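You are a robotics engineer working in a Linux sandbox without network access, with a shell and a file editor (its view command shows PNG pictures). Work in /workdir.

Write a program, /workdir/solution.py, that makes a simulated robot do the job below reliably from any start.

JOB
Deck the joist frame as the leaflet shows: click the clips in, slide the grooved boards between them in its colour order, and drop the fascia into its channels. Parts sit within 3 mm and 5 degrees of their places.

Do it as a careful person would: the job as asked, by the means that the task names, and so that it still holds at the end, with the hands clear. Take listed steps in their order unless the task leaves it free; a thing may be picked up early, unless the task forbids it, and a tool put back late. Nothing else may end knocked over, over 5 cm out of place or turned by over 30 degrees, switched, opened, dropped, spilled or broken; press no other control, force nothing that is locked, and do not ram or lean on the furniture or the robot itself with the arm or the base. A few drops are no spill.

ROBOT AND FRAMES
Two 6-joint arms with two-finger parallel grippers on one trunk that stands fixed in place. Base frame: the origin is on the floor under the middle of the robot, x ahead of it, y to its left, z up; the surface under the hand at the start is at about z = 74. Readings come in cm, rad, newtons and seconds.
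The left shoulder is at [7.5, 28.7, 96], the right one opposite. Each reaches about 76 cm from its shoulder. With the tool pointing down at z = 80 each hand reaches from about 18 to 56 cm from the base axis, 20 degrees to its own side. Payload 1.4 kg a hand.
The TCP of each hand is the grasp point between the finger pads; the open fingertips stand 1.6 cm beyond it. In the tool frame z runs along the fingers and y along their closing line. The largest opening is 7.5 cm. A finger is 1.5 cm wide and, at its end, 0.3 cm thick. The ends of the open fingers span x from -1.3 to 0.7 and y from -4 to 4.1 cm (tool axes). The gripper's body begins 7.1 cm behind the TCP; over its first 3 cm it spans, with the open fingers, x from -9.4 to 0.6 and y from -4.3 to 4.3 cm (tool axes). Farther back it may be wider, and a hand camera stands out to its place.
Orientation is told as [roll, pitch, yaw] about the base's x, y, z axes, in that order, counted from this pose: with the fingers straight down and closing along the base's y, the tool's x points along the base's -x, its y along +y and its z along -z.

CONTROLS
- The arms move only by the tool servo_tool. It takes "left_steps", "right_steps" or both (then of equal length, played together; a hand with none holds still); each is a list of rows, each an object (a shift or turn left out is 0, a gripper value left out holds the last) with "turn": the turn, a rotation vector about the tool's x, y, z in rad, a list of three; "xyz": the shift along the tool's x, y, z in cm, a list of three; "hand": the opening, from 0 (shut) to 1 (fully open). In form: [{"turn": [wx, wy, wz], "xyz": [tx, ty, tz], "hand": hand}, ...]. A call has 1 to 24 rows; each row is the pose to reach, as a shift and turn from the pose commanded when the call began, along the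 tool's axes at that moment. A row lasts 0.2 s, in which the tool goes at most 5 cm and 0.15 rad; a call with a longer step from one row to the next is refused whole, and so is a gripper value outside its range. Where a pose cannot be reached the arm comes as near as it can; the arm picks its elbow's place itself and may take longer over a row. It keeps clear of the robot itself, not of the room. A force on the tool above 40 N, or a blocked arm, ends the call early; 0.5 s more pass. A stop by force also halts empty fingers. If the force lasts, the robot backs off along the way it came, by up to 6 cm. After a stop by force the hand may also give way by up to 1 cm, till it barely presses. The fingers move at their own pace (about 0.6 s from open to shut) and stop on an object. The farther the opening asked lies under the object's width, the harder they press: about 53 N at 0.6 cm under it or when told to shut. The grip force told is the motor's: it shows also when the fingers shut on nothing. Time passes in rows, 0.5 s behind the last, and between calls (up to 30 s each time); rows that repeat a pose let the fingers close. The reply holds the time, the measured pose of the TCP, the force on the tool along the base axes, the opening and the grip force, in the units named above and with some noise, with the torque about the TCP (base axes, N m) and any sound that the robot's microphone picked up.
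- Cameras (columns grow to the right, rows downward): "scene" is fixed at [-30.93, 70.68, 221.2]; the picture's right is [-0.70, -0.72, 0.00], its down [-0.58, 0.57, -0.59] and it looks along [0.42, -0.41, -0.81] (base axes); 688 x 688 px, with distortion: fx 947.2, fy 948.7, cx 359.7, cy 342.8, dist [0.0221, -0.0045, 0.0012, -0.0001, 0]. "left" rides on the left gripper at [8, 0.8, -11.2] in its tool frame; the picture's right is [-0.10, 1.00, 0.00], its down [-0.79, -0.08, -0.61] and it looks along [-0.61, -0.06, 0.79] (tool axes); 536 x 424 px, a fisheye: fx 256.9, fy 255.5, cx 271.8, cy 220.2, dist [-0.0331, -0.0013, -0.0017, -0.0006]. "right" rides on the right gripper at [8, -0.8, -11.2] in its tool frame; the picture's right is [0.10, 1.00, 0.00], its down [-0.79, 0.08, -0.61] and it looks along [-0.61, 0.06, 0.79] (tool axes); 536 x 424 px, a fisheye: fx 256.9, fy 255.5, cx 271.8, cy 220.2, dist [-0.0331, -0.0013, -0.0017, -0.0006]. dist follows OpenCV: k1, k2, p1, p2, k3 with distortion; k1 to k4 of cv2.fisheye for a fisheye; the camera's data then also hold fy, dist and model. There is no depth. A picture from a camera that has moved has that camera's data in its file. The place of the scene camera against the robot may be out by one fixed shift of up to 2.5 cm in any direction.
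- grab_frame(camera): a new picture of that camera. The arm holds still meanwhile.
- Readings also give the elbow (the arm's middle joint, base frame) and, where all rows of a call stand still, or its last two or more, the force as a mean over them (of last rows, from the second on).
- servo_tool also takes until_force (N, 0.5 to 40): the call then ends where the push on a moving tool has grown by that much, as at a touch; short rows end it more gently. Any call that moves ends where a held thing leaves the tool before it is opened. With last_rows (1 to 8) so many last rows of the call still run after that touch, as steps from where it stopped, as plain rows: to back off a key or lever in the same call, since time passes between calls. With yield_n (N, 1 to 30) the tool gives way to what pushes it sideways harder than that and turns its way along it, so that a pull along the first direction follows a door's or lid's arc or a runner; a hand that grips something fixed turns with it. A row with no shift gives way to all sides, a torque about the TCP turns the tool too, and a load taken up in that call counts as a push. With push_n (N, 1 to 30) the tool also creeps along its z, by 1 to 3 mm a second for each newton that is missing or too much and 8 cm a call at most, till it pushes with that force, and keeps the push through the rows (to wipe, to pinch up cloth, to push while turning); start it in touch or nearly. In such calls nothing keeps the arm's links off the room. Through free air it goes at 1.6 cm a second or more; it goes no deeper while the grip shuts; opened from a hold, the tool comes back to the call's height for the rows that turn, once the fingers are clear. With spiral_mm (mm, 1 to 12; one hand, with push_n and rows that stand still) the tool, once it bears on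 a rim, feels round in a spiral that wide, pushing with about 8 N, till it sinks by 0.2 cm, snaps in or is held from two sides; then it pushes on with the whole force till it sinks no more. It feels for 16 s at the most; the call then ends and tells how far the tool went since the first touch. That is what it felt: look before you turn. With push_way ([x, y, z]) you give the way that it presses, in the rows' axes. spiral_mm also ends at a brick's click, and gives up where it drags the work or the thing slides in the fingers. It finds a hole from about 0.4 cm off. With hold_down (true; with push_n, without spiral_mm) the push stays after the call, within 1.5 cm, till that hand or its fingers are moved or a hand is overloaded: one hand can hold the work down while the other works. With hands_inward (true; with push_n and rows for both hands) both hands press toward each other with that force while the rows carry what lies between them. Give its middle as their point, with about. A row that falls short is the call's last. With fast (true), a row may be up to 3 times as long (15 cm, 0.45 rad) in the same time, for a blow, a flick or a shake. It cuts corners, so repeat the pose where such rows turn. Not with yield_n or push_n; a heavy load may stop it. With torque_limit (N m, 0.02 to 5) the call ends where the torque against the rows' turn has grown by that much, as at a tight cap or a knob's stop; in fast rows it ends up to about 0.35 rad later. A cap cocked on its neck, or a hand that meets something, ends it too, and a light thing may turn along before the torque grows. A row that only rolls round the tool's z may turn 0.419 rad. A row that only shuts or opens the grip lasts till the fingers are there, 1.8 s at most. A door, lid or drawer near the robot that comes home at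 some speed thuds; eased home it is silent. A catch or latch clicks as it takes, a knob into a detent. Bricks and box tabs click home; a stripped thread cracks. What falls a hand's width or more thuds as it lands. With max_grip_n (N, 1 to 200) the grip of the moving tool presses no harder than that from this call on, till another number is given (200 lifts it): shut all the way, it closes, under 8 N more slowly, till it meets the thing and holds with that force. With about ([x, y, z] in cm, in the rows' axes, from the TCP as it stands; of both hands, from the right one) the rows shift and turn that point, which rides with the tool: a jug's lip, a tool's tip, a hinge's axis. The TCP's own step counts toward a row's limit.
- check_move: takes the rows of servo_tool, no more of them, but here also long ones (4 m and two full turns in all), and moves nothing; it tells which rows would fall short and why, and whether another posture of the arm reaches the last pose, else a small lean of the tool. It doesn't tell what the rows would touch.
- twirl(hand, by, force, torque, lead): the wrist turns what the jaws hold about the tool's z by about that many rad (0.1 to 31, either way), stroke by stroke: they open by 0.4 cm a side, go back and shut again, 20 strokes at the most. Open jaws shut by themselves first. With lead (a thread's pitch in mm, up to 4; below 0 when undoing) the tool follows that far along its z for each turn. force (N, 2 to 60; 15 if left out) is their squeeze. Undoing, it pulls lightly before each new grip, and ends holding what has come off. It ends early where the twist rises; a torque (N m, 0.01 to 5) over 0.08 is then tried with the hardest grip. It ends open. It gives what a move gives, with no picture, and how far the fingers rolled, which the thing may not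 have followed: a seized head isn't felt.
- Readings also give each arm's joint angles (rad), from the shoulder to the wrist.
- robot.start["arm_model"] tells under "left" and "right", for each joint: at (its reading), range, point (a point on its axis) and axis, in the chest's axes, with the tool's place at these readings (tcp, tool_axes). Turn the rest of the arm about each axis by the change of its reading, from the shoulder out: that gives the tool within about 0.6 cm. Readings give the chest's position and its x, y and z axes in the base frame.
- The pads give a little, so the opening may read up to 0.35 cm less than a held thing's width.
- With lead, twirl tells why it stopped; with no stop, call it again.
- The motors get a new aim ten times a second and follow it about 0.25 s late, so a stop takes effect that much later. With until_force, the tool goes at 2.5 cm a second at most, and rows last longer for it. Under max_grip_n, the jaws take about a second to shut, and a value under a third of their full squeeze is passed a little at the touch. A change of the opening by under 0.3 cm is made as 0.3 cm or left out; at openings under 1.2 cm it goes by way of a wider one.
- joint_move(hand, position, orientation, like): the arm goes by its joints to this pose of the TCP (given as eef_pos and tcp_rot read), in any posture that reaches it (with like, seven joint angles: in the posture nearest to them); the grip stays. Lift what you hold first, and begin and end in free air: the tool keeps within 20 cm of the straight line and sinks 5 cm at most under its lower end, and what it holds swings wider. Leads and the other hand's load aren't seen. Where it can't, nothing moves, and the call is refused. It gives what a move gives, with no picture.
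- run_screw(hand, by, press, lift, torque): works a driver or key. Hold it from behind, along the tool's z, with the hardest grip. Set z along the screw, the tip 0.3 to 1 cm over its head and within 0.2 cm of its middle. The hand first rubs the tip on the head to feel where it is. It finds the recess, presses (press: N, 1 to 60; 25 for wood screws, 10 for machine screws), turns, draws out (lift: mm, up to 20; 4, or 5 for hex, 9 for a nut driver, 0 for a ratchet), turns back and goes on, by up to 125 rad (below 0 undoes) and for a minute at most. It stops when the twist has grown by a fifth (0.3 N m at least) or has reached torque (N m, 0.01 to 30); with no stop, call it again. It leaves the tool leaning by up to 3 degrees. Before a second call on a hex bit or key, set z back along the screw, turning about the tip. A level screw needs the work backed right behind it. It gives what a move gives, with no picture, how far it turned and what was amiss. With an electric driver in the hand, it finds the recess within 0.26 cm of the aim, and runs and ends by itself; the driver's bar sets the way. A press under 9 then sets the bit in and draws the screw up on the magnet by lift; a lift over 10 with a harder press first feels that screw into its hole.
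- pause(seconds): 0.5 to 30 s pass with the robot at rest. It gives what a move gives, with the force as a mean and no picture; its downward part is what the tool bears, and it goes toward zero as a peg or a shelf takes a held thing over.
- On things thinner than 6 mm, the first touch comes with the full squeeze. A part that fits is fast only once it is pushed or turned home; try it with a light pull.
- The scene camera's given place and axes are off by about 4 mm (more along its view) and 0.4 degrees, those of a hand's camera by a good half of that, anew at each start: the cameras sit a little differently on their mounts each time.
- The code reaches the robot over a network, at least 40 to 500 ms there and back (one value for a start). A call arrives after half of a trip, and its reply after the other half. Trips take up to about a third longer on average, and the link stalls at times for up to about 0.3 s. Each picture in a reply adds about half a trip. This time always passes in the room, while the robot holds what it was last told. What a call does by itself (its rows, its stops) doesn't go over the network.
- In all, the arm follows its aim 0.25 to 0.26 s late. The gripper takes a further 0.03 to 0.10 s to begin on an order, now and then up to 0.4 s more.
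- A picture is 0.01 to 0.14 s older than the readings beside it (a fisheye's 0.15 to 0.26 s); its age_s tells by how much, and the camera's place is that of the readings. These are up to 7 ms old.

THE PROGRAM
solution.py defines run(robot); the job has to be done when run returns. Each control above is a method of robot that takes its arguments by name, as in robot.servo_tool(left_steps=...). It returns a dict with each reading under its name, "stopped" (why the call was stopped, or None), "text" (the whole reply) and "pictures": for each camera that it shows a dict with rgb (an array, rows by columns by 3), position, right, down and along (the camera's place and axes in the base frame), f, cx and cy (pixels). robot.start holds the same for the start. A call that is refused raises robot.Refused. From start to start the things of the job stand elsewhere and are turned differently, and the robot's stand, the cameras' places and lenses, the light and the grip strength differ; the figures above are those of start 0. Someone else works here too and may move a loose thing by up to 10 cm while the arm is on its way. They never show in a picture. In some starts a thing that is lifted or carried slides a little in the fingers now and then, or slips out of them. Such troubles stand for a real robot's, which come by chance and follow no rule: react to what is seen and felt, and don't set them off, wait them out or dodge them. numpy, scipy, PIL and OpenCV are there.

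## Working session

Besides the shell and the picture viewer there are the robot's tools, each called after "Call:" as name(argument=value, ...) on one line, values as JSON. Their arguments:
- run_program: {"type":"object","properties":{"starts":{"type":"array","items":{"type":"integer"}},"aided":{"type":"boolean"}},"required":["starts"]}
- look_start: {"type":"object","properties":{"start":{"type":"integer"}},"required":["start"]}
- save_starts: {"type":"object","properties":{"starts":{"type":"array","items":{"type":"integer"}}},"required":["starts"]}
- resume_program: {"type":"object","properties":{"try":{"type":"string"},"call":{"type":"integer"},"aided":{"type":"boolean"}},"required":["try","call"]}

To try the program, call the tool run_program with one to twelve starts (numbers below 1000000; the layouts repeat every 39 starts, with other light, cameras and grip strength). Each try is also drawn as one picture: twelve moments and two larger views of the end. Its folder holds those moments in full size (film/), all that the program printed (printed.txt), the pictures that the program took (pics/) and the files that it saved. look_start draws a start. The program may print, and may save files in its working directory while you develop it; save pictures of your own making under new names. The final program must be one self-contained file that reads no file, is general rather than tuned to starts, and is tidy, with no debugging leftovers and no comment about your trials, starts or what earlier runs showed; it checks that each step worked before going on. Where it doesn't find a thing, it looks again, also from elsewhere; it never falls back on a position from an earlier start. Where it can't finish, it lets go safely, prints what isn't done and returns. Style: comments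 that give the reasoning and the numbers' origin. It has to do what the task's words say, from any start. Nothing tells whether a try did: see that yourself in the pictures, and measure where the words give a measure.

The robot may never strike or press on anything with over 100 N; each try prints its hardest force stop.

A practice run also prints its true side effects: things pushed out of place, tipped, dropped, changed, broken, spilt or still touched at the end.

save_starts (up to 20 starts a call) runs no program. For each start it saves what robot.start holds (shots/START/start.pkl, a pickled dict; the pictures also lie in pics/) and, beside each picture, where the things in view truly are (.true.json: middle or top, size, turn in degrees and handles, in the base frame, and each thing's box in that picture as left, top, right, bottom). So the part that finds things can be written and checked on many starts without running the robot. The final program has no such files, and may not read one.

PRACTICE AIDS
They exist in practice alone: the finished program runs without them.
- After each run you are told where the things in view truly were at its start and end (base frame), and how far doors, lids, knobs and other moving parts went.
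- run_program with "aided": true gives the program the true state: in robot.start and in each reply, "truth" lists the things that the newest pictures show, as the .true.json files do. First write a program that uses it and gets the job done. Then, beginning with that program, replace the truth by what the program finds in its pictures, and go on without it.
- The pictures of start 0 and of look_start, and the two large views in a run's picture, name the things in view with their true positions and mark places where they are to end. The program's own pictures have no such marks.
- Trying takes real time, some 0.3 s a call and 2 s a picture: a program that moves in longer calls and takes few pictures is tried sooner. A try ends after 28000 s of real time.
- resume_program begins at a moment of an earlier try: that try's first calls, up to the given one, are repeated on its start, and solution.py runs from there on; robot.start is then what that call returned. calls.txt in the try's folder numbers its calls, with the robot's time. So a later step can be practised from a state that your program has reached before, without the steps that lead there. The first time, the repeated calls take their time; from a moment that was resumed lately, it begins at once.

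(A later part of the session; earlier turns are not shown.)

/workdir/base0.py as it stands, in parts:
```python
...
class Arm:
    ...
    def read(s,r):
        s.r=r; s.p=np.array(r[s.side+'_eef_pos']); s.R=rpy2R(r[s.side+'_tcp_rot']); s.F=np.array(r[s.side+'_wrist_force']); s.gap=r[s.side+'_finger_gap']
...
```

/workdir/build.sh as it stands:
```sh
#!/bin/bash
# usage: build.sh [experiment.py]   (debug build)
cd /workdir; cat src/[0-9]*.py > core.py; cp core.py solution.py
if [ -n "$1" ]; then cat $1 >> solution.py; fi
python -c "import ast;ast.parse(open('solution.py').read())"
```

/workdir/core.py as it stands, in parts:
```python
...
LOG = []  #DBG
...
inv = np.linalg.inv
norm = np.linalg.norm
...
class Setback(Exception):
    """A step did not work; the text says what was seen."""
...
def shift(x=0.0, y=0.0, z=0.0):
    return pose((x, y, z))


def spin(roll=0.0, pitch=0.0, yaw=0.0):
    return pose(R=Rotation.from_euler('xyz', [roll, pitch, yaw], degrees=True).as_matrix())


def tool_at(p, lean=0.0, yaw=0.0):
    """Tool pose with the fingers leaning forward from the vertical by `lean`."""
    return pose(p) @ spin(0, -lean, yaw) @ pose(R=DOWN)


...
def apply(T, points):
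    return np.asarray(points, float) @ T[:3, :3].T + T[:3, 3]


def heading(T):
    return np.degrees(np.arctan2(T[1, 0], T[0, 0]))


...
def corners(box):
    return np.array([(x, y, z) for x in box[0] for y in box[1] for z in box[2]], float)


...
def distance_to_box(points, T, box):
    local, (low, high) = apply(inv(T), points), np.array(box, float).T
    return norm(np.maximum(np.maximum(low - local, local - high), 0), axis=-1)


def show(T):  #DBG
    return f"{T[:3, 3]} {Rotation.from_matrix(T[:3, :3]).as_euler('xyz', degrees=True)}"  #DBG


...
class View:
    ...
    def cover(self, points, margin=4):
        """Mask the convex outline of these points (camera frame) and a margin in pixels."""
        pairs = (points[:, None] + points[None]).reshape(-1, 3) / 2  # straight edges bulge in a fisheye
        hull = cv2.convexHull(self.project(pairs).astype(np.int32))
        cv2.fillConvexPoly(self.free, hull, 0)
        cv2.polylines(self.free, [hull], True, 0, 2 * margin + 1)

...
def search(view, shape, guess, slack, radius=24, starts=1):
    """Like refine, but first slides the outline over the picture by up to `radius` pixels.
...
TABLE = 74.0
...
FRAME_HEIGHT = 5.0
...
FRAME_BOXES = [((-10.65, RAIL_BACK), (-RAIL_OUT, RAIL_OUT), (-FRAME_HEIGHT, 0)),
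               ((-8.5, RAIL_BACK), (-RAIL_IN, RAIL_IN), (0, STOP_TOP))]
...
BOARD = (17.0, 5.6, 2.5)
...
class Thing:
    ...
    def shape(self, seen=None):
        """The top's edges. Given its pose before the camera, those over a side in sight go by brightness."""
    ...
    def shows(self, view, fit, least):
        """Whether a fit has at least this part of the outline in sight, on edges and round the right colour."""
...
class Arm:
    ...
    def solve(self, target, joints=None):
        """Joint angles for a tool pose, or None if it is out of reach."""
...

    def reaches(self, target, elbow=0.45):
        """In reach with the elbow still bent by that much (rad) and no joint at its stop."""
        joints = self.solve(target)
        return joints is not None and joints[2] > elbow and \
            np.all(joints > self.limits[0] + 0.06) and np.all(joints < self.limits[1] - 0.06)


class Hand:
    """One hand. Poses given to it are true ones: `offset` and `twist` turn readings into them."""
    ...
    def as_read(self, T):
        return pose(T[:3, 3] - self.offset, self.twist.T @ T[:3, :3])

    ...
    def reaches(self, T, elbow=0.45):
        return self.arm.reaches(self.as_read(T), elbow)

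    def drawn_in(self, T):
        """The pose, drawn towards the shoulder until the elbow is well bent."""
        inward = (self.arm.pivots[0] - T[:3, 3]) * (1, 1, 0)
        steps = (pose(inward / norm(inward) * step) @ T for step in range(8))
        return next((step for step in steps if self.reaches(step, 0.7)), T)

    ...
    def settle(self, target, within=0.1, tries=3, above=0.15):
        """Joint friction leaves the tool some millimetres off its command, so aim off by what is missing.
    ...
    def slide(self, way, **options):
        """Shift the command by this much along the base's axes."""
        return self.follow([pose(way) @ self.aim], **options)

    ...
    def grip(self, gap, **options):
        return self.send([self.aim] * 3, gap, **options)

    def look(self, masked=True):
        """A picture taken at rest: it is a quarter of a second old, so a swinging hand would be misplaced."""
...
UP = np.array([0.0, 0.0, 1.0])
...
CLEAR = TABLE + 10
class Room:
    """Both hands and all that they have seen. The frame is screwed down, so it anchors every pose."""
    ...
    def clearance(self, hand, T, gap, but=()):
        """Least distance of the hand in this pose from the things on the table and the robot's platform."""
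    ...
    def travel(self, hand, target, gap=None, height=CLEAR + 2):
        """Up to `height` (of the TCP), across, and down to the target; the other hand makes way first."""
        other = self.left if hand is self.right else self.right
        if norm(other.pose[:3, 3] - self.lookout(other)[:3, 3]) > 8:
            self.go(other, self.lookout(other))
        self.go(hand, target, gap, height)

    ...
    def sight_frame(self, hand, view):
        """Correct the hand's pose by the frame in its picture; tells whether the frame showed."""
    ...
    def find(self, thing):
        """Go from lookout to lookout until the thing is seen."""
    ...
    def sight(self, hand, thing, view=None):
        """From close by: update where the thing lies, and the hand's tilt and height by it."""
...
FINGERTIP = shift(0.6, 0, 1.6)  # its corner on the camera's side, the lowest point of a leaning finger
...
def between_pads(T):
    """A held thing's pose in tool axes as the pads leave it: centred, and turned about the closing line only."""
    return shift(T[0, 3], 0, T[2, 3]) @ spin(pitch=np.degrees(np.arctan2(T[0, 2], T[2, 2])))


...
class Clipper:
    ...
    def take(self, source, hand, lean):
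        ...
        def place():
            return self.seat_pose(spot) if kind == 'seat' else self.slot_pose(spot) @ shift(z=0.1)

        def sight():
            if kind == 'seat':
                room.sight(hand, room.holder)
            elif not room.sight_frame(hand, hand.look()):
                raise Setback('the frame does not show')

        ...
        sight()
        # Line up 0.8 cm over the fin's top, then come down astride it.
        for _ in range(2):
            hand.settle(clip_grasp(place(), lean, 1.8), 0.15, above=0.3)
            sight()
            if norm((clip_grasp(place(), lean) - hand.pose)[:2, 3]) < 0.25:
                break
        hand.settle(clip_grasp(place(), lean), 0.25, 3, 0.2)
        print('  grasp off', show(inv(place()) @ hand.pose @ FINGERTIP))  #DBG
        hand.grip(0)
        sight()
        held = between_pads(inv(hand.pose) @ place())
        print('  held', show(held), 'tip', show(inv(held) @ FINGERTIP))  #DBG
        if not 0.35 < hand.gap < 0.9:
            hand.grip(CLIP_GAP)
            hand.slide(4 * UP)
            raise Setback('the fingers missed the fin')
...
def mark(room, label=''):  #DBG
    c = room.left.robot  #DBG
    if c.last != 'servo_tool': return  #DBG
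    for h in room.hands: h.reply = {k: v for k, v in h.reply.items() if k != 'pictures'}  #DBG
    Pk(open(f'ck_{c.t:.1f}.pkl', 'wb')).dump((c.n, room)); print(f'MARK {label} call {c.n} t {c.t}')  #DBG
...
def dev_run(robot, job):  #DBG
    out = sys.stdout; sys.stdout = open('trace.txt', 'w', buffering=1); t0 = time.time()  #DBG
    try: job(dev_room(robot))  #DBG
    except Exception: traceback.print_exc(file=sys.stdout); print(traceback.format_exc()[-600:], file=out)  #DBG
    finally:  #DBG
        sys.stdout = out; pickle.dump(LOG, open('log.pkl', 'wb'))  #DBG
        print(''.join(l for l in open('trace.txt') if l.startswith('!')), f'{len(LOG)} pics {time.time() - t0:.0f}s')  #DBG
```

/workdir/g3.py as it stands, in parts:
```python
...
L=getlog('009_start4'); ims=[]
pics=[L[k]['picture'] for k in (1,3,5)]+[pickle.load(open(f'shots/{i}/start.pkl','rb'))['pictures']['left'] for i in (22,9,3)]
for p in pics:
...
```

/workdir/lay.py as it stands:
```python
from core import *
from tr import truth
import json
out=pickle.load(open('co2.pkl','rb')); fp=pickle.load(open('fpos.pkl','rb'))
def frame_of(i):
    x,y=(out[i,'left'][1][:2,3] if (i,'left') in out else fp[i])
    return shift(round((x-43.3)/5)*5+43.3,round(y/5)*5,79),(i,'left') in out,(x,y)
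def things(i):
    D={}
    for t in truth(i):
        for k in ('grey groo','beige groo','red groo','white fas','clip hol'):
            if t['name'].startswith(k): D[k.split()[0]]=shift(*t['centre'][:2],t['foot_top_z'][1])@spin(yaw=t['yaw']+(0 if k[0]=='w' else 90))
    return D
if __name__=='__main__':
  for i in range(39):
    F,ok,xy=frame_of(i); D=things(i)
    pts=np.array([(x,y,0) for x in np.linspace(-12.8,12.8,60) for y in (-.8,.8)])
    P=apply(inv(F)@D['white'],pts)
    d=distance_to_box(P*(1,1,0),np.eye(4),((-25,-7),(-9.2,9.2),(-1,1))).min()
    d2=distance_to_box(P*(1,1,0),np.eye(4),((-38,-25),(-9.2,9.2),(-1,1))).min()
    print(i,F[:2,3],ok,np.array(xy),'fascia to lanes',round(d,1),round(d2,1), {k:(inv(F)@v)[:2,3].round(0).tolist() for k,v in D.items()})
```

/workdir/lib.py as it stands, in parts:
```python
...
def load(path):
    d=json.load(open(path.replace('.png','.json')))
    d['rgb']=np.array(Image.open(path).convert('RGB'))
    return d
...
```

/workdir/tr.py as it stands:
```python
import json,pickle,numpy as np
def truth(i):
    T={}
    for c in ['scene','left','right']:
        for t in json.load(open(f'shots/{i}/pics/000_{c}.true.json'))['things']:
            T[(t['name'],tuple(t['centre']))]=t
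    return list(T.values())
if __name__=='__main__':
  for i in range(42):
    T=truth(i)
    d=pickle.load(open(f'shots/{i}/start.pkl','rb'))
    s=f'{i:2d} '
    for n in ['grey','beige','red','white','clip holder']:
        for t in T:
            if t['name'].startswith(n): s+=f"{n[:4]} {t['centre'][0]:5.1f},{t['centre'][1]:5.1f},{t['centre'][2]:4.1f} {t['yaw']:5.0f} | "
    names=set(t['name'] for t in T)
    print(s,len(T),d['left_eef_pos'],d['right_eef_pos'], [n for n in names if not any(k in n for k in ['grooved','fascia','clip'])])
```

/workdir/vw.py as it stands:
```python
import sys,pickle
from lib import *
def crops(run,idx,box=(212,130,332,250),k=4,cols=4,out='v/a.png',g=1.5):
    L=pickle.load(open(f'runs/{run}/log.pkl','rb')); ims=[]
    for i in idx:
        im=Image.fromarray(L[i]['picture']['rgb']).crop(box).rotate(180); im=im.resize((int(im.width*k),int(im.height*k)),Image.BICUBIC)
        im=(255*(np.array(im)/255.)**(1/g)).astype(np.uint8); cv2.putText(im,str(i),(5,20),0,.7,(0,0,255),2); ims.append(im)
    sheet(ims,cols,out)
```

View /workdir/v/a.png

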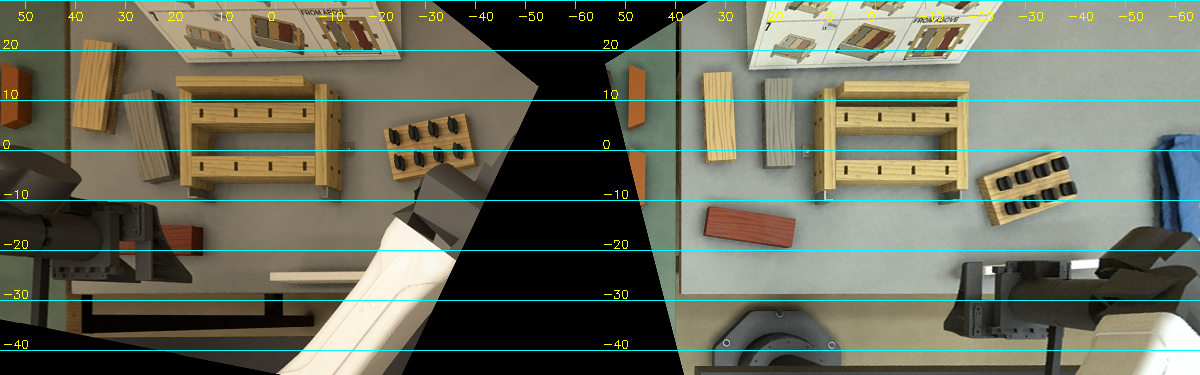

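```bash
cd /workdir && cat > src/70_porter.py <<'E'
# ---------------------------------------------------------------------------
# Picking up and setting down the long parts
# ---------------------------------------------------------------------------

# The table round the frame, less 3 cm at its edges, and the strip before the frame that the boards are fed along.
BENCH = ((-25.5, 12.5), (-46, 37))
FEED_STRIP = ((-25, -10), (-9.2, 9.2), (-FRAME_HEIGHT, 5))
SPOTS = [shift(x, y, -FRAME_HEIGHT) @ spin(yaw=yaw)
         for x in range(-24, 12, 3) for y in range(-42, 37, 3) for yaw in range(0, 180, 30)]


def grasp(behind, depth, lean):
    """Tool pose in a long thing's axes: across its width, with the fingertips this deep under its top."""
    return tool_at((-behind, 0, -depth), lean) @ inv(FINGERTIP)


class Porter:
    """Brings a board or the fascia into a hand that can also do what comes next with it.

    `grasps` are (cost, tool pose in the thing's axes); a way is a hand and the index of a grasp.
    """

    def __init__(self, room, thing, grasps):
        self.room, self.thing, self.grasps = room, thing, grasps
        self.gap = min(thing.size[1] + 2.0, 7.1)
        self.all_ways = [(hand, k) for hand in room.hands for k in range(len(grasps))]
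        self.hand = self.held = None

    def ways(self, places, among=None, flips=(0, 180), but=()):
        """The ways that can hold the thing in all these places and lift it off the first: {way: (cost, flip)}."""
        found = {}
        for hand, k in self.all_ways if among is None else among:
            cost, tool = self.grasps[k]
            for flip in flips:
                tools = [place @ spin(yaw=flip) @ tool for place in places]
                tools.append(shift(z=4) @ tools[0])
                strain = 0
                for T in tools:
                    strain += hand.strain(T) / len(tools)
                    if strain == np.inf:
                        break
                else:
                    spare = min(self.room.clearance(hand, T, self.gap, (self.thing, *but)) for T in tools)
                    if spare > 0.4:
                        found[hand, k] = min(found.get((hand, k), (np.inf,)), (cost + strain + 3 * max(0, 1.5 - spare), flip))
        return found

    def free_spots(self, keep_clear=()):
        """Places on the table with 2.5 cm of room all round, the nearest first."""
        room, thing = self.room, self.thing
        boxes = [(room.frame, box) for box in FRAME_BOXES + list(keep_clear)]
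        boxes += [(other.T, other.box) for other in room.loose if other is not thing and other.T is not None]
        outline, spots = thing.shape().points - (0, 0, 1.5), []
        for spot in SPOTS:
            spot = shift(z=thing.size[2]) @ spot
            plan = apply(spot, outline)[:, :2]
            if np.all(plan.min(0) > np.array(BENCH)[:, 0]) and np.all(plan.max(0) < np.array(BENCH)[:, 1]) and \
                    all(distance_to_box(apply(room.frame @ spot, outline) * (1, 1, 0) + (0, 0, TABLE + 1), T, box).min() > 2.5
                        for T, box in boxes):
                spots.append(room.frame @ spot)
        return sorted(spots, key=lambda T: norm((T - thing.T)[:2, 3]) + 8 * abs(np.sin(np.radians(heading(inv(T) @ thing.T)))))

    def relocate(self, onward, keep_clear=()):
        """Move the thing to the nearest free spot from which one of the `onward` ways can take it."""
        here = self.ways([self.thing.T])
        for spot in self.free_spots(keep_clear) if here else []:
            there = self.ways([spot], here) if self.ways([spot], onward) else {}
            if there:
                way = min(there, key=lambda way: here[way][0] + there[way][0])
                print('RELOCATE', self.thing.name, way[0].side, way[1], show(inv(self.room.frame) @ spot))  #DBG
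                self.pick(way, here[way][1])
                return self.put(spot @ spin(yaw=there[way][1]))
        raise Setback(f'no hand can move the {self.thing.name} to a better place')

    def fetch(self, onward):
        """Pick the thing up in one of the `onward` ways, if need be after moving it; gives that way's flip."""
        for _ in range(2):
            self.room.find(self.thing)
            here = self.ways([self.thing.T], onward)
            if here:
                way = min(here, key=lambda way: here[way][0] + onward[way][0])
                print('FETCH', self.thing.name, way[0].side, way[1], here[way], onward[way])  #DBG
                self.pick(way, here[way][1])
                return onward[way][1]
            self.relocate(onward)
        raise Setback(f'the {self.thing.name} lies out of reach')

    def pick(self, way, flip):
        room, thing = self.room, self.thing
        hand, tool = way[0], self.grasps[way[1]][1]
        thing.T = thing.T @ spin(yaw=flip)
        astride = -(tool @ FINGERTIP)[2, 3]
        room.travel(hand, hand.drawn_in(shift(z=astride + 4) @ thing.T @ tool), self.gap)
        room.sight(hand, thing)
        # Line up 1 cm over its top, then come down astride it.
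        for _ in range(2):
            hand.settle(shift(z=astride + 1) @ thing.T @ tool, 0.15, above=0.4)
            room.sight(hand, thing)
            if norm((thing.T @ tool - hand.pose)[:2, 3]) < 0.3:
                break
        hand.settle(thing.T @ tool, 0.3, 2, 0.25)
        held = inv(hand.pose) @ thing.T
        print('  grasp off', show(inv(held) @ inv(tool)))  #DBG
        hand.grip(0)
        self.hand, self.held = hand, between_pads(held)
        if not self.holds():
            self.let_go()
            raise Setback(f'the fingers missed the {thing.name}')
        thing.T = None
        hand.slide(3 * UP, pace=1.2, rest=0)

    def holds(self):
        return abs(self.hand.gap - self.thing.size[1]) < 0.6

    def tool(self, place):
        """Where the tool is when the held thing is at this place."""
        return place @ inv(self.held)

    def sight_held(self):
        """Picture of the held thing, which may have slid in the fingers, and of the frame if that shows."""
        hand, thing, to_camera = self.hand, self.thing, inv(self.hand.mount)
        view = hand.look()
        fit = search(view, thing.shape(to_camera @ self.held), to_camera @ self.held, (0.3, 0.05, 0.3, 0.4, 2, 0.4), 6)
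        print(f'   held {fit.share:.2f}/{fit.count} moved {show(inv(self.held) @ hand.mount @ fit.T)}')  #DBG
        LOG[-1]['held'] = fit.T  #DBG
        if fit.share > 0.6:
            self.held = hand.mount @ fit.T
        view.cover(apply(to_camera @ self.held, corners(thing.box)), 2)
        return self.room.sight_frame(hand, view)

    def carry(self, place):
        """Bring the held thing here, with its underside passing 3 cm over all else."""
        hand = self.hand
        hang = self.tool(place)[2, 3] - place[2, 3] + self.thing.size[2]
        self.room.travel(hand, hand.drawn_in(self.tool(place)), height=CLEAR + 0.5 + hang)

    def put(self, spot):
        self.carry(shift(z=3) @ spot)
        self.sight_held()
        self.hand.settle(self.tool(shift(z=1) @ spot), 0.4, 2, 0.3)
        # The arm hangs back by half a centimetre; a command 0.8 cm too deep sets the thing down with about 1 N.
        self.hand.slide((spot[2, 3] - (self.hand.pose @ self.held)[2, 3] - 0.8) * UP, pace=0.6)
        T = self.hand.pose @ self.held
        print('  put', show(inv(spot) @ T))  #DBG
        self.thing.T = shift(*T[:2, 3], self.thing.height) @ spin(yaw=heading(T))
        self.let_go()

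    def let_go(self):
        self.hand.grip(self.gap)
        self.hand.slide(5 * UP, pace=1.5)
        self.hand = self.held = None


E
python - <<'E'
import re
p='/workdir/src/40_hand.py'; s=open(p).read()
s=s.replace('''    def drawn_in(self, T):''','''    def strain(self, T):
        """What a pose costs: infinite out of reach, and something where the arm is stretched or its wrist wound up."""
        joints = self.arm.solve(self.as_read(T))
        if not self.arm.allows(joints, 0.45):
            return np.inf
        spare = min((joints - self.arm.limits[0]).min(), (self.arm.limits[1] - joints).min())
        return 6 * max(0, 1.0 - joints[2]) + 10 * max(0, 0.25 - spare)

    def drawn_in(self, T):''')
s=s.replace('''    def reaches(self, target, elbow=0.45):
        """In reach with the elbow still bent by that much (rad) and no joint at its stop."""
        joints = self.solve(target)
''','''    def allows(self, joints, elbow):
        """A solution with the elbow still bent by that much (rad) and no joint at its stop."""
''')
s=s.replace("return self.arm.reaches(self.as_read(T), elbow)","return self.arm.allows(self.arm.solve(self.as_read(T)), elbow)")
open(p,'w').write(s)
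E
./build.sh; python - <<'E'
from core import *
import time
class R: start=pickle.load(open('shots/4/start.pkl','rb'))
h=Hand(R,'left'); print(h.arm.limits, h.arm.pivots, h.arm.axes, h.arm.tool, h.arm.home,sep='\n')
t=time.time(); h.reaches(tool_at((50,20,80),20)); print(time.time()-t)
t=time.time(); h.reaches(tool_at((70,-20,80),20)); print(time.time()-t)
E
```

```text
[[-2.58 -1.54  0.03 -1.54  0.03 -2.06]
 [ 3.02  2.06  3.05  1.54  3.11  2.06]]
[[  6.01  30.01  91.9 ]
 [  7.51  28.69  95.99]
 [ 11.37  25.29 121.89]
 [ 30.29   8.66 123.01]
 [ 33.28   6.03 115.63]
 [ 30.31   8.62 112.08]]
[[ 0.    0.   -1.  ]
 [ 0.66  0.75  0.  ]
 [ 0.66  0.75  0.  ]
 [ 0.66  0.75  0.  ]
 [ 0.75 -0.66  0.  ]
 [ 0.    0.01  1.  ]]
[[-1.    0.   -0.   25.89]
 [ 0.    1.   -0.01  8.55]
 [ 0.   -0.01 -1.   98.99]
 [ 0.    0.    0.    1.  ]]
[0.72 0.2  1.57 1.37 1.56 0.72]
0.0009636878967285156
0.004872560501098633
```

```bash
cd /workdir && cat > src/75_boards.py <<'E'
# ---------------------------------------------------------------------------
# Boards
# ---------------------------------------------------------------------------

LANES = (6.4, 0.0, -6.4)
# Where a board's nose is (frame x) as it hangs before the near joist, as it meets the clips' wings 6 mm
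# behind that joist's edge, and as it is let go: its middle lies on the near joist then, so it stays level.
NOSE_BEFORE, NOSE_AT_WINGS, NOSE_FED = -7.3, -6.3, 2.5
# Held 6 cm behind its middle, it gets that far while the fingers are still short of the other boards.
BOARD_GRASPS = [(abs(lean - 22) / 10, grasp(6, 2.0, lean)) for lean in range(0, 50, 5)]
# Nearer its middle a board is easier to get at, but it must then be put down and taken anew.
SPARE_GRASPS = [(2, grasp(behind, 2.0, lean)) for behind in (3, 0) for lean in (0, 15, 30, 45)]
FASCIA_GRASPS = [(abs(lean - 15) / 10 + behind / 3, grasp(behind, 2.5, lean)) for behind in (0, 3) for lean in range(0, 50, 5)]


class Decker:
    """Feeds a board into its lane and pushes it against the back stop."""

    def __init__(self, room, board, lane):
        self.room, self.board, self.lane = room, board, lane
        self.porter = Porter(room, board, BOARD_GRASPS + SPARE_GRASPS)

    def place(self, nose, above=0.0):
        return self.room.frame @ shift(nose - BOARD[0] / 2, self.lane, BOARD[2] + above)

    def feeding_ways(self):
        among = [(hand, k) for hand in self.room.hands for k in range(len(BOARD_GRASPS))]
        return self.porter.ways([self.place(NOSE_BEFORE), self.place(NOSE_FED)], among, (0,), ['frame'])

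    def nose(self):
        """The held board's nose (amid its lower edge) in the frame's axes, less the lane's y."""
        porter = self.porter
        T = inv(self.room.frame) @ porter.hand.pose @ porter.held
        print('  board', show(T), 'nose', apply(T, (BOARD[0] / 2, 0, -BOARD[2])) - (0, self.lane, 0))  #DBG
        return apply(T, (BOARD[0] / 2, 0, -BOARD[2])) - (0, self.lane, 0)

    def feed(self):
        porter = self.porter
        porter.fetch(self.feeding_ways())
        hand = porter.hand
        porter.sight_held()
        porter.carry(self.place(NOSE_FED, 4))
        porter.sight_held()
        porter.carry(self.place(NOSE_BEFORE - 1, 3.5))
        porter.sight_held()
        hand.settle(porter.tool(self.place(NOSE_BEFORE, 0.5)), 0.1, 3, 0.15)
        porter.sight_held()
        hand.settle(porter.tool(self.place(NOSE_BEFORE, 0.5)), 0.1, 3, 0.15)
        self.nose()
        mark(self.room, 'before')  #DBG
        hand.slide((1.2, 0, 0), pace=0.8)
        self.nose()
        hand.slide((0, 0, -1.0), pace=0.8)
        self.nose()
        hand.slide((2, 0, 0), pace=1)
        self.nose()
        porter.sight_held()
        self.nose()
        for nose in (-1, NOSE_FED):
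            hand.settle(porter.tool(self.place(nose)), 0.2, 1, 0.15)
            self.nose()
            porter.sight_held()
            self.nose()
        hand.grip(BOARD[1] + 0.8)
        hand.slide((-1.5, 0, 4), pace=1.5)
        hand.look()
        mark(self.room, 'fed')  #DBG


E
./build.sh; cat > plan.py <<'E'
from lay import *
import core,time,sys
class R:
    def __init__(s,i): s.start=pickle.load(open(f'shots/{i}/start.pkl','rb'))
def mkroom(i):
    room=Room(R(i)); room.frame=frame_of(i)[0] if i!=38 else shift(53.3,0,79); D=things(i)
    for k,t in dict(grey=room.grey,beige=room.beige,red=room.red,white=room.fascia,clip=room.holder).items(): t.T=D.get(k)
    return room
def lean(T): return round(np.degrees(np.arccos(-T[2,2])))
def fake(p,out):
    def pick(way,flip): out.append(f'{way[0].side[0]}{lean(p.grasps[way[1]][1])}/{way[1]}')
    def put(spot): out.append(f'->{(inv(p.room.frame)@spot)[:2,3].round()}@{heading(spot):.0f}'); p.thing.T=spot
    p.pick,p.put=pick,put
if __name__=='__main__':
  import io,contextlib
  for i in range(39):
    room=mkroom(i); out=[]; t0=time.time()
    with contextlib.redirect_stdout(io.StringIO()):
      try:
        F=Porter(room,room.fascia,FASCIA_GRASPS); fake(F,out)
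        goal=F.ways([room.frame@shift(-9.4,0,2.5)@spin(yaw=90),room.frame@shift(-9.4,0,8)@spin(yaw=90)],but=['frame'])
        if distance_to_box(apply(room.fascia.T,room.fascia.shape().points),room.frame,FEED_STRIP).min()<2: out.append('F:'); F.relocate(goal,[FEED_STRIP])
        for b,l in zip((room.grey,room.beige,room.red),LANES):
            d=Decker(room,b,l); fake(d.porter,out); out.append('|'); d.porter.fetch(d.feeding_ways()); b.T=None
        out.append('| F'); F.fetch(goal)
      except Setback as e: out.append(str(e))
    print(i,room.frame[:2,3],' '.join(out),f'{time.time()-t0:.0f}s')
E
python plan.py
```

```text
0 [53.3  5. ] F: r15/3 ->[-21. -27.]@90 | l20/4 | l20/4 | l20/4 | F r20/4 2s
1 [53.3  5. ] F: r15/3 ->[-18. -24.]@120 | l20/4 | l20/4 | l20/4 | F r20/4 2s
2 [48.3  0. ] F: r15/3 ->[-21. -27.]@90 | l5/1 | l5/1 | l5/1 | F r15/3 2s
3 [43.3  5. ] | l0/0 | l0/0 | l0/0 | F r15/3 1s
4 [53.3 10. ] F: r15/3 ->[-24. -27.]@90 | l20/4 | l20/4 | l20/4 | F l20/4 2s
5 [43.3 10. ] F: r15/3 ->[-18. -27.]@90 | l0/0 | l0/0 | l0/0 | F r15/3 2s
6 [43.3  0. ] | l0/0 | l0/0 | l0/0 | F r15/3 1s
7 [53.3 10. ] F: r15/3 ->[-18. -24.]@120 | l20/4 | l20/4 | l20/4 | F l20/4 2s
8 [53.3  5. ] F: r15/3 ->[-18. -27.]@90 | l20/4 | l20/4 | l20/4 | F r20/4 2s
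9 [48.3 15. ] F: l15/3 ->[-18. -27.]@-90 | l0/0 | l5/1 | l5/1 | F l15/3 2s
10 [58.3  5. ] | l20/4 | l20/4 | l20/4 | F r30/6 1s
11 [58.3 -5. ] | l20/4 | l25/5 | l30/6 | F r15/3 1s
12 [53.3  5. ] | l25/5 | l20/4 | l20/4 | F r20/4 1s
13 [48.3  5. ] | l0/0 | l5/1 | l5/1 | F r15/3 1s
14 [43.3  5. ] F: r20/4 ->[-21. -27.]@90 | l0/0 | l0/0 | l0/0 | F r15/3 2s
15 [43.3 -5. ] F: r15/3 ->[-21. -27.]@90 | l0/0 | l0/0 | r0/0 | F r15/3 2s
16 [53.3 -5. ] | l20/4 | l20/4 | r20/4 | F r15/3 1s
17 [53.3  0. ] F: r15/3 ->[-24. -27.]@90 | l20/4 | l20/4 | l20/4 | F r15/3 2s
18 [53.3  0. ] | l15/3 | l20/4 | l20/4 | F r15/3 1s
19 [53.3  5. ] | l20/4 | l20/4 | l20/4 | F r20/4 1s
20 [43.3  5. ] F: r15/3 ->[-18. -27.]@90 | l0/0 | l0/0 | l0/0 | F r15/3 2s
21 [48.3 -5. ] F: r15/3 ->[-15. -24.]@-60 | l5/1 | l5/1 | l20/4 ->[-18.  18.]@-90 r5/1 | F r15/3 2s
22 [43.3  0. ] | l0/0 | l0/0 | l0/0 | F r15/3 1s
23 [43.3  5. ] | l0/0 | l0/0 | l0/0 | F r15/3 1s
24 [43.3  0. ] F: r15/3 ->[-18. -27.]@90 | l0/0 | l0/0 | l0/0 | F r15/3 2s
25 [53.3  0. ] F: r15/3 ->[-18. -24.]@-60 | l20/4 | l20/4 | l20/4 | F r15/3 2s
26 [48.3 15. ] F: l15/3 ->[-21. -27.]@-90 | l5/1 | l20/4 ->[ 3. 33.]@0 l5/1 | l0/0 | F l15/3 2s
27 [53.3  5. ] F: r15/3 ->[-18. -27.]@90 | l20/4 | l20/4 | l20/4 | F r20/4 2s
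28 [48.3 -5. ] | l5/1 | l5/1 | r5/1 | F r15/3 1s
29 [43.3 10. ] | l0/0 | l0/0 | l0/0 | F l15/3 1s
30 [43.3 10. ] | l0/0 | l0/0 | l0/0 | F r15/3 1s
31 [43.3 10. ] F: l15/3 ->[-18. -24.]@-60 | l0/0 | l0/0 | l0/0 | F l15/3 2s
32 [53.3  0. ] | l20/4 | l20/4 | l20/4 | F r15/3 1s
33 [53.3  5. ] F: r15/3 ->[-21. -27.]@90 | l20/4 | l20/4 | l20/4 | F r20/4 2s
34 [48.3 10. ] F: r15/3 ->[-21. -27.]@90 | l5/1 | l20/4 ->[ 3. 33.]@0 l5/1 | l5/1 | F l15/3 3s
35 [43.3  0. ] | l0/0 | l0/0 | r0/0 | F r15/3 1s
36 [43.3 -5. ] F: r15/3 ->[-18. -24.]@-60 | l0/0 | l0/0 | l0/0 | F r15/3 2s
37 [43.3 15. ] | l0/0 | l0/0 | l0/0 | F l15/3 1s
38 [53.3  0. ] F: r15/3 ->[-18. -24.]@-60 | l20/4 | l20/4 | l20/4 | F r15/3 2s
```

```bash
cd /workdir && cat > x6.py <<'E'
def job(room):
    F=Porter(room,room.fascia,FASCIA_GRASPS)
    goal=F.ways([room.frame@shift(-9.4,0,2.5)@spin(yaw=90),room.frame@shift(-9.4,0,8)@spin(yaw=90)],but=['frame'])
    if distance_to_box(apply(room.fascia.T,room.fascia.shape().points),room.frame,FEED_STRIP).min()<2: F.relocate(goal,[FEED_STRIP])
    mark(room,'fascia aside')
    Decker(room,room.grey,LANES[0]).feed()
def run(robot): dev_run(robot,job)
E
./build.sh x6.py
```

```text
(no output)
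```

Call:
resume_program(try="011_start4", call=232, aided=true)

```text
start 4: the program ran to its end; ended at 344 s after 0 calls; force stops 0; side effects: none; picture: runs/012_start4/film.png
truly, at the start (base frame, cm): grey grooved board middle [55.1, 32.5, 75.2], turned -78.0 degrees; beige grooved board middle [64.8, 42.7, 75.2], turned -98.0 degrees; red grooved board middle [35.0, 32.4, 75.2], turned -1.0 degrees; white fascia board middle [27.4, -7.6, 77.7], turned -90.0 degrees; black deck clip middle [49.3, -16.4, 76.6], turned -79.0 degrees; black deck clip middle [50.1, -20.2, 76.6], turned -79.0 degrees; black deck clip middle [50.8, -23.9, 76.6], turned -79.0 degrees; black deck clip middle [51.6, -27.6, 76.6], turned -79.0 degrees; black deck clip middle [54.2, -15.5, 76.6], turned -79.0 degrees; black deck clip middle [55.0, -19.2, 76.6], turned -79.0 degrees; black deck clip middle [55.7, -22.9, 76.6], turned -79.0 degrees; black deck clip middle [56.5, -26.6, 76.6], turned -79.0 degrees; folded blue t-shirt middle [44.7, -55.2, 77.1], turned -89.0 degrees; folded blue t-shirt middle [45.0, -54.8, 75.0], turned -91.0 degrees
truly, at the end (base frame, cm): grey grooved board middle [55.1, 32.5, 75.2], turned -78.0 degrees; beige grooved board middle [64.8, 42.7, 75.2], turned -98.0 degrees; red grooved board middle [35.0, 32.4, 75.2], turned -1.0 degrees; white fascia board middle [27.4, -7.6, 77.7], turned -90.0 degrees; black deck clip middle [58.2, 19.6, 79.6], turned -90.0 degrees; black deck clip middle [58.2, 13.2, 79.6], turned -90.0 degrees; black deck clip middle [58.2, 6.8, 79.6], turned -91.0 degrees; black deck clip middle [58.2, 0.4, 79.6], turned -90.0 degrees; black deck clip middle [48.2, 19.6, 79.6], turned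 -90.0 degrees; black deck clip middle [48.2, 13.2, 79.6], turned -91.0 degrees; black deck clip middle [48.2, 6.8, 79.6], turned -90.0 degrees; black deck clip middle [48.2, 0.4, 79.6], turned -89.0 degrees; clip holder middle [52.0, -21.7, 75.0], turned -79.0 degrees; folded blue t-shirt middle [44.7, -55.2, 77.1], turned -89.0 degrees; folded blue t-shirt middle [45.0, -54.8, 75.0], turned -91.0 degrees; orange border piece middle [47.2, 58.9, 75.1], turned -1.0 degrees
^^^^^^
  File "solution.py", line 1307, in dev_room
    for k, v in vars(Room(c)).items(): vars(room).setdefault(k, v)  #DBG
                     ~~~~^^^
  File "solution.py", line 717, in __init__
    self.left, self.right = self.hands = Hand(robot, 'left'), Hand(robot, 'right')
                                         ~~~~^^^^^^^^^^^^^^^
  File "solution.py", line 558, in __init__
    self.mount = self.given_mount = inv(self.reading) @ camera_pose(robot.start['pictures'][side])
                                                                    ~~~~~~~~~~~~~~~~~~~~~~~^^^^^^
KeyError: 'left'

 0 pics 0s
```

```bash
cd /workdir && python - <<'E'
p='src/89_dev.py'; s=open(p).read()
s=s.replace("    for k, v in vars(Room(c)).items(): vars(room).setdefault(k, v)  #DBG\n","""    class Fresh: start = pickle.load(open('/workdir/shots/4/start.pkl', 'rb'))  #DBG
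    fresh = Room(Fresh)  #DBG
    for a, b in [(room, fresh)] + list(zip(room.hands, fresh.hands)) + list(zip(room.loose, fresh.loose)):  #DBG
        for k, v in vars(b).items(): vars(a).setdefault(k, v)  #DBG
""")
open(p,'w').write(s)
E
./build.sh x6.py
```

```text
(no output)
```

Call:
resume_program(try="011_start4", call=232, aided=true)

```text
start 4: the program ran to its end; ended at 416 s after 62 calls; force stops 0; side effects: none; picture: runs/013_start4/film.png
truly, at the start (base frame, cm): grey grooved board middle [55.1, 32.5, 75.2], turned -78.0 degrees; beige grooved board middle [64.8, 42.7, 75.2], turned -98.0 degrees; red grooved board middle [35.0, 32.4, 75.2], turned -1.0 degrees; white fascia board middle [27.4, -7.6, 77.7], turned -90.0 degrees; black deck clip middle [49.3, -16.4, 76.6], turned -79.0 degrees; black deck clip middle [50.1, -20.2, 76.6], turned -79.0 degrees; black deck clip middle [50.8, -23.9, 76.6], turned -79.0 degrees; black deck clip middle [51.6, -27.6, 76.6], turned -79.0 degrees; black deck clip middle [54.2, -15.5, 76.6], turned -79.0 degrees; black deck clip middle [55.0, -19.2, 76.6], turned -79.0 degrees; black deck clip middle [55.7, -22.9, 76.6], turned -79.0 degrees; black deck clip middle [56.5, -26.6, 76.6], turned -79.0 degrees; folded blue t-shirt middle [44.7, -55.2, 77.1], turned -89.0 degrees; folded blue t-shirt middle [45.0, -54.8, 75.0], turned -91.0 degrees
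truly, at the end (base frame, cm): grey grooved board middle [46.7, 16.4, 80.2], turned -91.0 degrees; beige grooved board middle [64.8, 42.7, 75.2], turned -98.0 degrees; red grooved board middle [35.0, 32.4, 75.2], turned -1.0 degrees; white fascia board middle [29.0, -17.9, 77.7], turned -90.0 degrees; black deck clip middle [58.2, 19.6, 79.6], turned -90.0 degrees; black deck clip middle [58.2, 13.2, 79.6], turned -90.0 degrees; black deck clip middle [58.2, 6.8, 79.6], turned -91.0 degrees; black deck clip middle [58.2, 0.4, 79.6], turned -90.0 degrees; black deck clip middle [48.2, 19.6, 79.6], turned -90.0 degrees; black deck clip middle [48.2, 13.2, 79.6], turned -91.0 degrees; black deck clip middle [48.2, 6.8, 79.6], turned -90.0 degrees; black deck clip middle [48.2, 0.4, 79.6], turned -89.0 degrees; clip holder middle [52.0, -21.7, 75.0], turned -79.0 degrees; folded blue t-shirt middle [44.7, -55.2, 77.1], turned -89.0 degrees; deck leaflet middle [80.0, 5.6, 87.3], turned -89.0 degrees; folded blue t-shirt middle [45.0, -54.8, 75.0], turned -91.0 degrees
 14 pics 83s
```

```bash
cd /workdir && cat > last.sh <<'E'
#!/bin/bash
# trace of the newest run (or of run number $1)
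d=$(ls -d /workdir/runs/${1}* | tail -1); cut -c1-${2:-190} $d/trace.txt
E
chmod +x last.sh; ./last.sh
```

```text
RELOCATE fascia right 3 [-24.  -27.    2.5] [ 0.  0. 90.]
   r t=349.8 n=20 at [27.67 -7.23 87.17] lag [ 0.05 -0.02 -0.03] F [ 0.2 -0.5  0.4] gap 3.56  
   swinging 0.08237914294678308
   swinging 0.08237914294678225
   swinging 0.09190788718105436
   pic 0 right
   fascia 0.80/156 like 0.67
   at [27.08 -3.4  81.5 ] [-0.    0.   91.69] twist [ 6.62 -1.35 -0.05]
   r t=355.3 n=6 at [26.86 -3.21 84.13] lag [-0.15  0.01 -0.11] F [-1.3 -0.9  0.5] gap 3.56  
   r t=356.3 n=2 at [27.23 -3.04 84.2 ] lag [ 0.01  0.2  -0.11] F [-0.1 -0.8 -0.1] gap 3.56  
   r t=357.3 n=2 at [27.2  -3.14 84.2 ] lag [ 0.13  0.29 -0.12] F [-1.   0.2 -0.7] gap 3.56  
   swinging 0.08299372596808588
   swinging 0.08299372596808588
   swinging 0.08394307386088641
   pic 1 right
   fascia 0.80/143 like 0.84
   at [27.3  -2.52 81.5 ] [ 0.    0.   91.45] twist [ 8.32 -1.69 -0.05]
   r t=362.0 n=2 at [27.29 -2.47 84.21] lag [ 0.13  0.17 -0.11] F [ 0.  -1.5  1. ] gap 3.56  
   swinging 0.08621059304654077
   pic 2 right
   fascia 0.82/119 like 0.94
   at [27.55 -7.09 81.5 ] [ 0.   -0.   90.97] twist [ 4.1  -2.24  0.05]
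   r t=365.2 n=6 at [27.47 -7.1  80.54] lag [ 0.04 -0.   -0.26] F [ 0.6  1.6 -0.1] gap 3.56  
   r t=366.2 n=2 at [27.62 -6.89 80.67] lag [ 0.11  0.04 -0.29] F [0.2 1.7 0.1] gap 3.56  
  grasp off [ 0.03 -0.06 -0.03] [-0.07 -0.19  0.13]
   r t=367.6 n=3 at [27.61 -6.88 80.72] lag [ 0.1   0.05 -0.24] F [0.7 0.2 0. ] gap 1.57  
   r t=368.9 n=4 at [27.43 -7.02 83.22] lag [-0.08 -0.09 -0.74] F [ 0.6  0.1 -3.4] gap 1.57  
   r t=371.9 n=12 at [ 28.86 -16.94  83.58] lag [-0.41 -0.03 -0.09] F [ 0.1  0.3 -0.5] gap 1.55  
   swinging 0.0820403883174784
   swinging 0.09240890699105603
   swinging 0.09152090397775271
   pic 3 right
   held 0.91/57 moved [-0.   -0.05 -1.1 ] [-0.03 -5.65 -0.09]
   frame 0.98/90 offset [ 0.27  1.02 -0.37] twist [ 0.68 -2.95 -0.79]
   r t=376.8 n=3 at [ 29.3  -16.75  82.63] lag [-0.35  0.08 -0.22] F [ 0.6 -1.  -1.7] gap 1.55  
   r t=378.6 n=6 at [ 29.45 -16.66  81.38] lag [-0.2   0.17  0.2 ] F [ 0.3 -0.5  3.4] gap 1.55  
  put [ 0.21 -0.22 -0.37] [ 0.06 -0.82 -0.2 ]
   r t=380.4 n=3 at [ 29.43 -16.65  81.39] lag [-0.22  0.18  0.21] F [0.3 0.5 0. ] gap 3.55  
   r t=382.4 n=7 at [ 29.63 -16.69  85.65] lag [-0.02  0.14 -0.53] F [ 0.1  0.1 -1.3] gap 3.55  
MARK fascia aside call 267 t 382.4
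FETCH grey board left 4 (0.2, 0) (0.2, 0)
   r t=387.3 n=21 at [ 30.99 -26.87 101.76] lag [-0.01  0.13 -0.24] F [-0.3 -0.6 -1.2] gap 3.55  
   l t=390.5 n=13 at [49.34 31.26 82.36] lag [0.25 0.2  0.15] F [ 0.1 -0.3  0.4] gap 7.09  
   pic 4 left
   grey board 0.84/134 like 0.81
   at [55.   32.34 76.5 ] [-0.   -0.   12.03] twist [-0.9  -1.75 -0.78]
   l t=392.3 n=5 at [49.17 31.08 79.2 ] lag [0.28 0.18 0.14] F [-0.1  0.4  1.4] gap 7.09  
   pic 5 left
   grey board 0.84/134 like 0.72
   at [55.01 32.16 76.5 ] [ 0.   -0.   11.65] twist [-1.   -1.74 -0.78]
   l t=394.1 n=5 at [49.12 31.   76.25] lag [0.25 0.23 0.19] F [0.3 0.1 0.7] gap 7.09  
  grasp off [-0.02  0.09  0.03] [-0.2   0.12  0.34]
   l t=395.5 n=3 at [49.23 30.96 76.2 ] lag [0.36 0.19 0.14] F [-0.8 -0.1  1.1] gap 5.56  
   l t=396.9 n=4 at [48.14 30.94 78.  ] lag [-0.73  0.17 -1.06] F [ 3.8  0.2 -3.8] gap 5.56  
   pic 6 left
   held 0.93/41 moved [ 0.02 -0.06 -0.12] [0.09 0.81 0.05]
   frame 0.90/86 offset [-0.15  0.06  0.13] twist [-1.34 -1.4  -0.93]
   l t=400.1 n=12 at [40.93 16.59 84.99] lag [-0.3   0.22 -0.3 ] F [ 0.2  0.3 -0.7] gap 5.56  
   pic 7 left
   held 0.32/37 moved [ 0.  0. -0.] [ 0.11 -0.06 -0.09]
   frame 0.92/78 offset [-0.09 -0.27  0.35] twist [-1.06 -1.59 -0.48]
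   l t=402.4 n=8 at [30.16 16.64 84.55] lag [-0.27  0.28 -0.24] F [-0.4 -0.4 -0.7] gap 5.56  
   pic 8 left
   held 0.34/41 moved [ 0.02  0.   -0.01] [ 0.07 -0.06 -0.07]
   frame 1.00/20 offset [-0.09 -0.27  0.35] twist [-1.06 -1.59 -0.48]
   l t=404.2 n=5 at [31.23 16.27 81.72] lag [-0.47  0.18 -0.31] F [-0.2 -0.3 -0.9] gap 5.56  
   l t=405.1 n=2 at [31.36 16.43 81.71] lag [-0.54  0.25 -0.4 ] F [-0.3  0.  -0.4] gap 5.56  
   pic 9 left
   held 0.23/79 moved [ 1.02  0.18 -1.63] [ 0.25  5.06 -0.39]
   frame 0.94/18 offset [-0.09 -0.27  0.35] twist [-1.06 -1.59 -0.48]
  board [-15.87   6.46   2.93] [ 0.22 -0.09 -0.03] nose [-7.37  0.07  0.44]
   l t=406.7 n=4 at [32.51 16.58 81.65] lag [-0.59  0.4  -0.46] F [-1.5  0.3 -1.3] gap 5.56  
  board [-14.72   6.63   2.88] [ 0.65 -0.21  0.13] nose [-6.21  0.27  0.41]
   l t=407.9 n=3 at [32.82 16.39 80.99] lag [-0.28  0.21 -0.12] F [-1.4  1.5  0. ] gap 5.56  
  board [-14.41   6.44   2.27] [ 0.32 -0.72  0.13] nose [-5.88  0.07 -0.12]
   l t=409.5 n=5 at [34.96 16.51 80.88] lag [-0.14  0.33 -0.23] F [-1.6 -0.1 -0.9] gap 5.56  
  board [-12.28   6.56   2.22] [ 0.31 -1.29  0.14] nose [-3.72  0.19 -0.08]
   pic 10 left
   held 0.40/48 moved [ 0.04 -0.04 -0.22] [ 0.02  1.3  -0.13]
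   frame 0.91/23 offset [-0.09 -0.27  0.35] twist [-1.06 -1.59 -0.48]
  board [-12.28   6.56   2.22] [ 0.31 -1.29  0.14] nose [-3.72  0.19 -0.08]
   l t=411.0 n=4 at [37.74 16.37 81.13] lag [-0.13  0.33 -0.39] F [-1.1  1.1 -1.5] gap 5.56  
  board [-9.49  6.44  2.36] [ 0.16 -0.2   0.35] nose [-0.98  0.1  -0.11]
   pic 11 left
   held 0.70/43 moved [ 0.17 -0.05 -0.02] [ 0.01 -0.87 -0.17]
   frame 1.00/27 offset [-0.09 -0.27  0.35] twist [-1.06 -1.59 -0.48]
  board [-9.32  6.39  2.34] [ 0.17 -1.06  0.17] nose [-0.77  0.02 -0.01]
   l t=412.8 n=5 at [40.89 16.4  81.36] lag [-0.3   0.32 -0.44] F [-0.5  0.1 -1.1] gap 5.56  
  board [-6.16  6.37  2.41] [ 0.02  0.36 -0.2 ] nose [ 2.32 -0.06 -0.14]
   pic 12 left
   held 0.82/39 moved [-0.16  0.01  0.14] [ 0.   -0.06 -0.07]
   frame 0.84/51 offset [-0.22 -0.49  0.39] twist [-0.58 -2.06 -0.21]
  board [-6.45  6.19  2.65] [ 0.49 -0.16  0.01] nose [ 2.06 -0.18  0.17]
   l t=414.5 n=3 at [40.93 16.1  81.52] lag [-0.13  0.24 -0.32] F [-0.8  1.2 -0.3] gap 6.36  
   l t=416.3 n=6 at [39.54 16.16 85.18] lag [-0.02  0.3  -0.66] F [ 0.   0.5 -1.1] gap 6.36  
   pic 13 left
```

```bash
cd /workdir && python -c "
from vw import *
crops('013_start4',[0,1,2,3,4,5],(20,0,516,424),1.05,3,'v/a.png',1.2)
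crops('013_start4',[6,7,8,9,10,11,12,13],(70,0,466,330),1.0,4,'v/b.png',1.2)"
```

```text
(no output)
```

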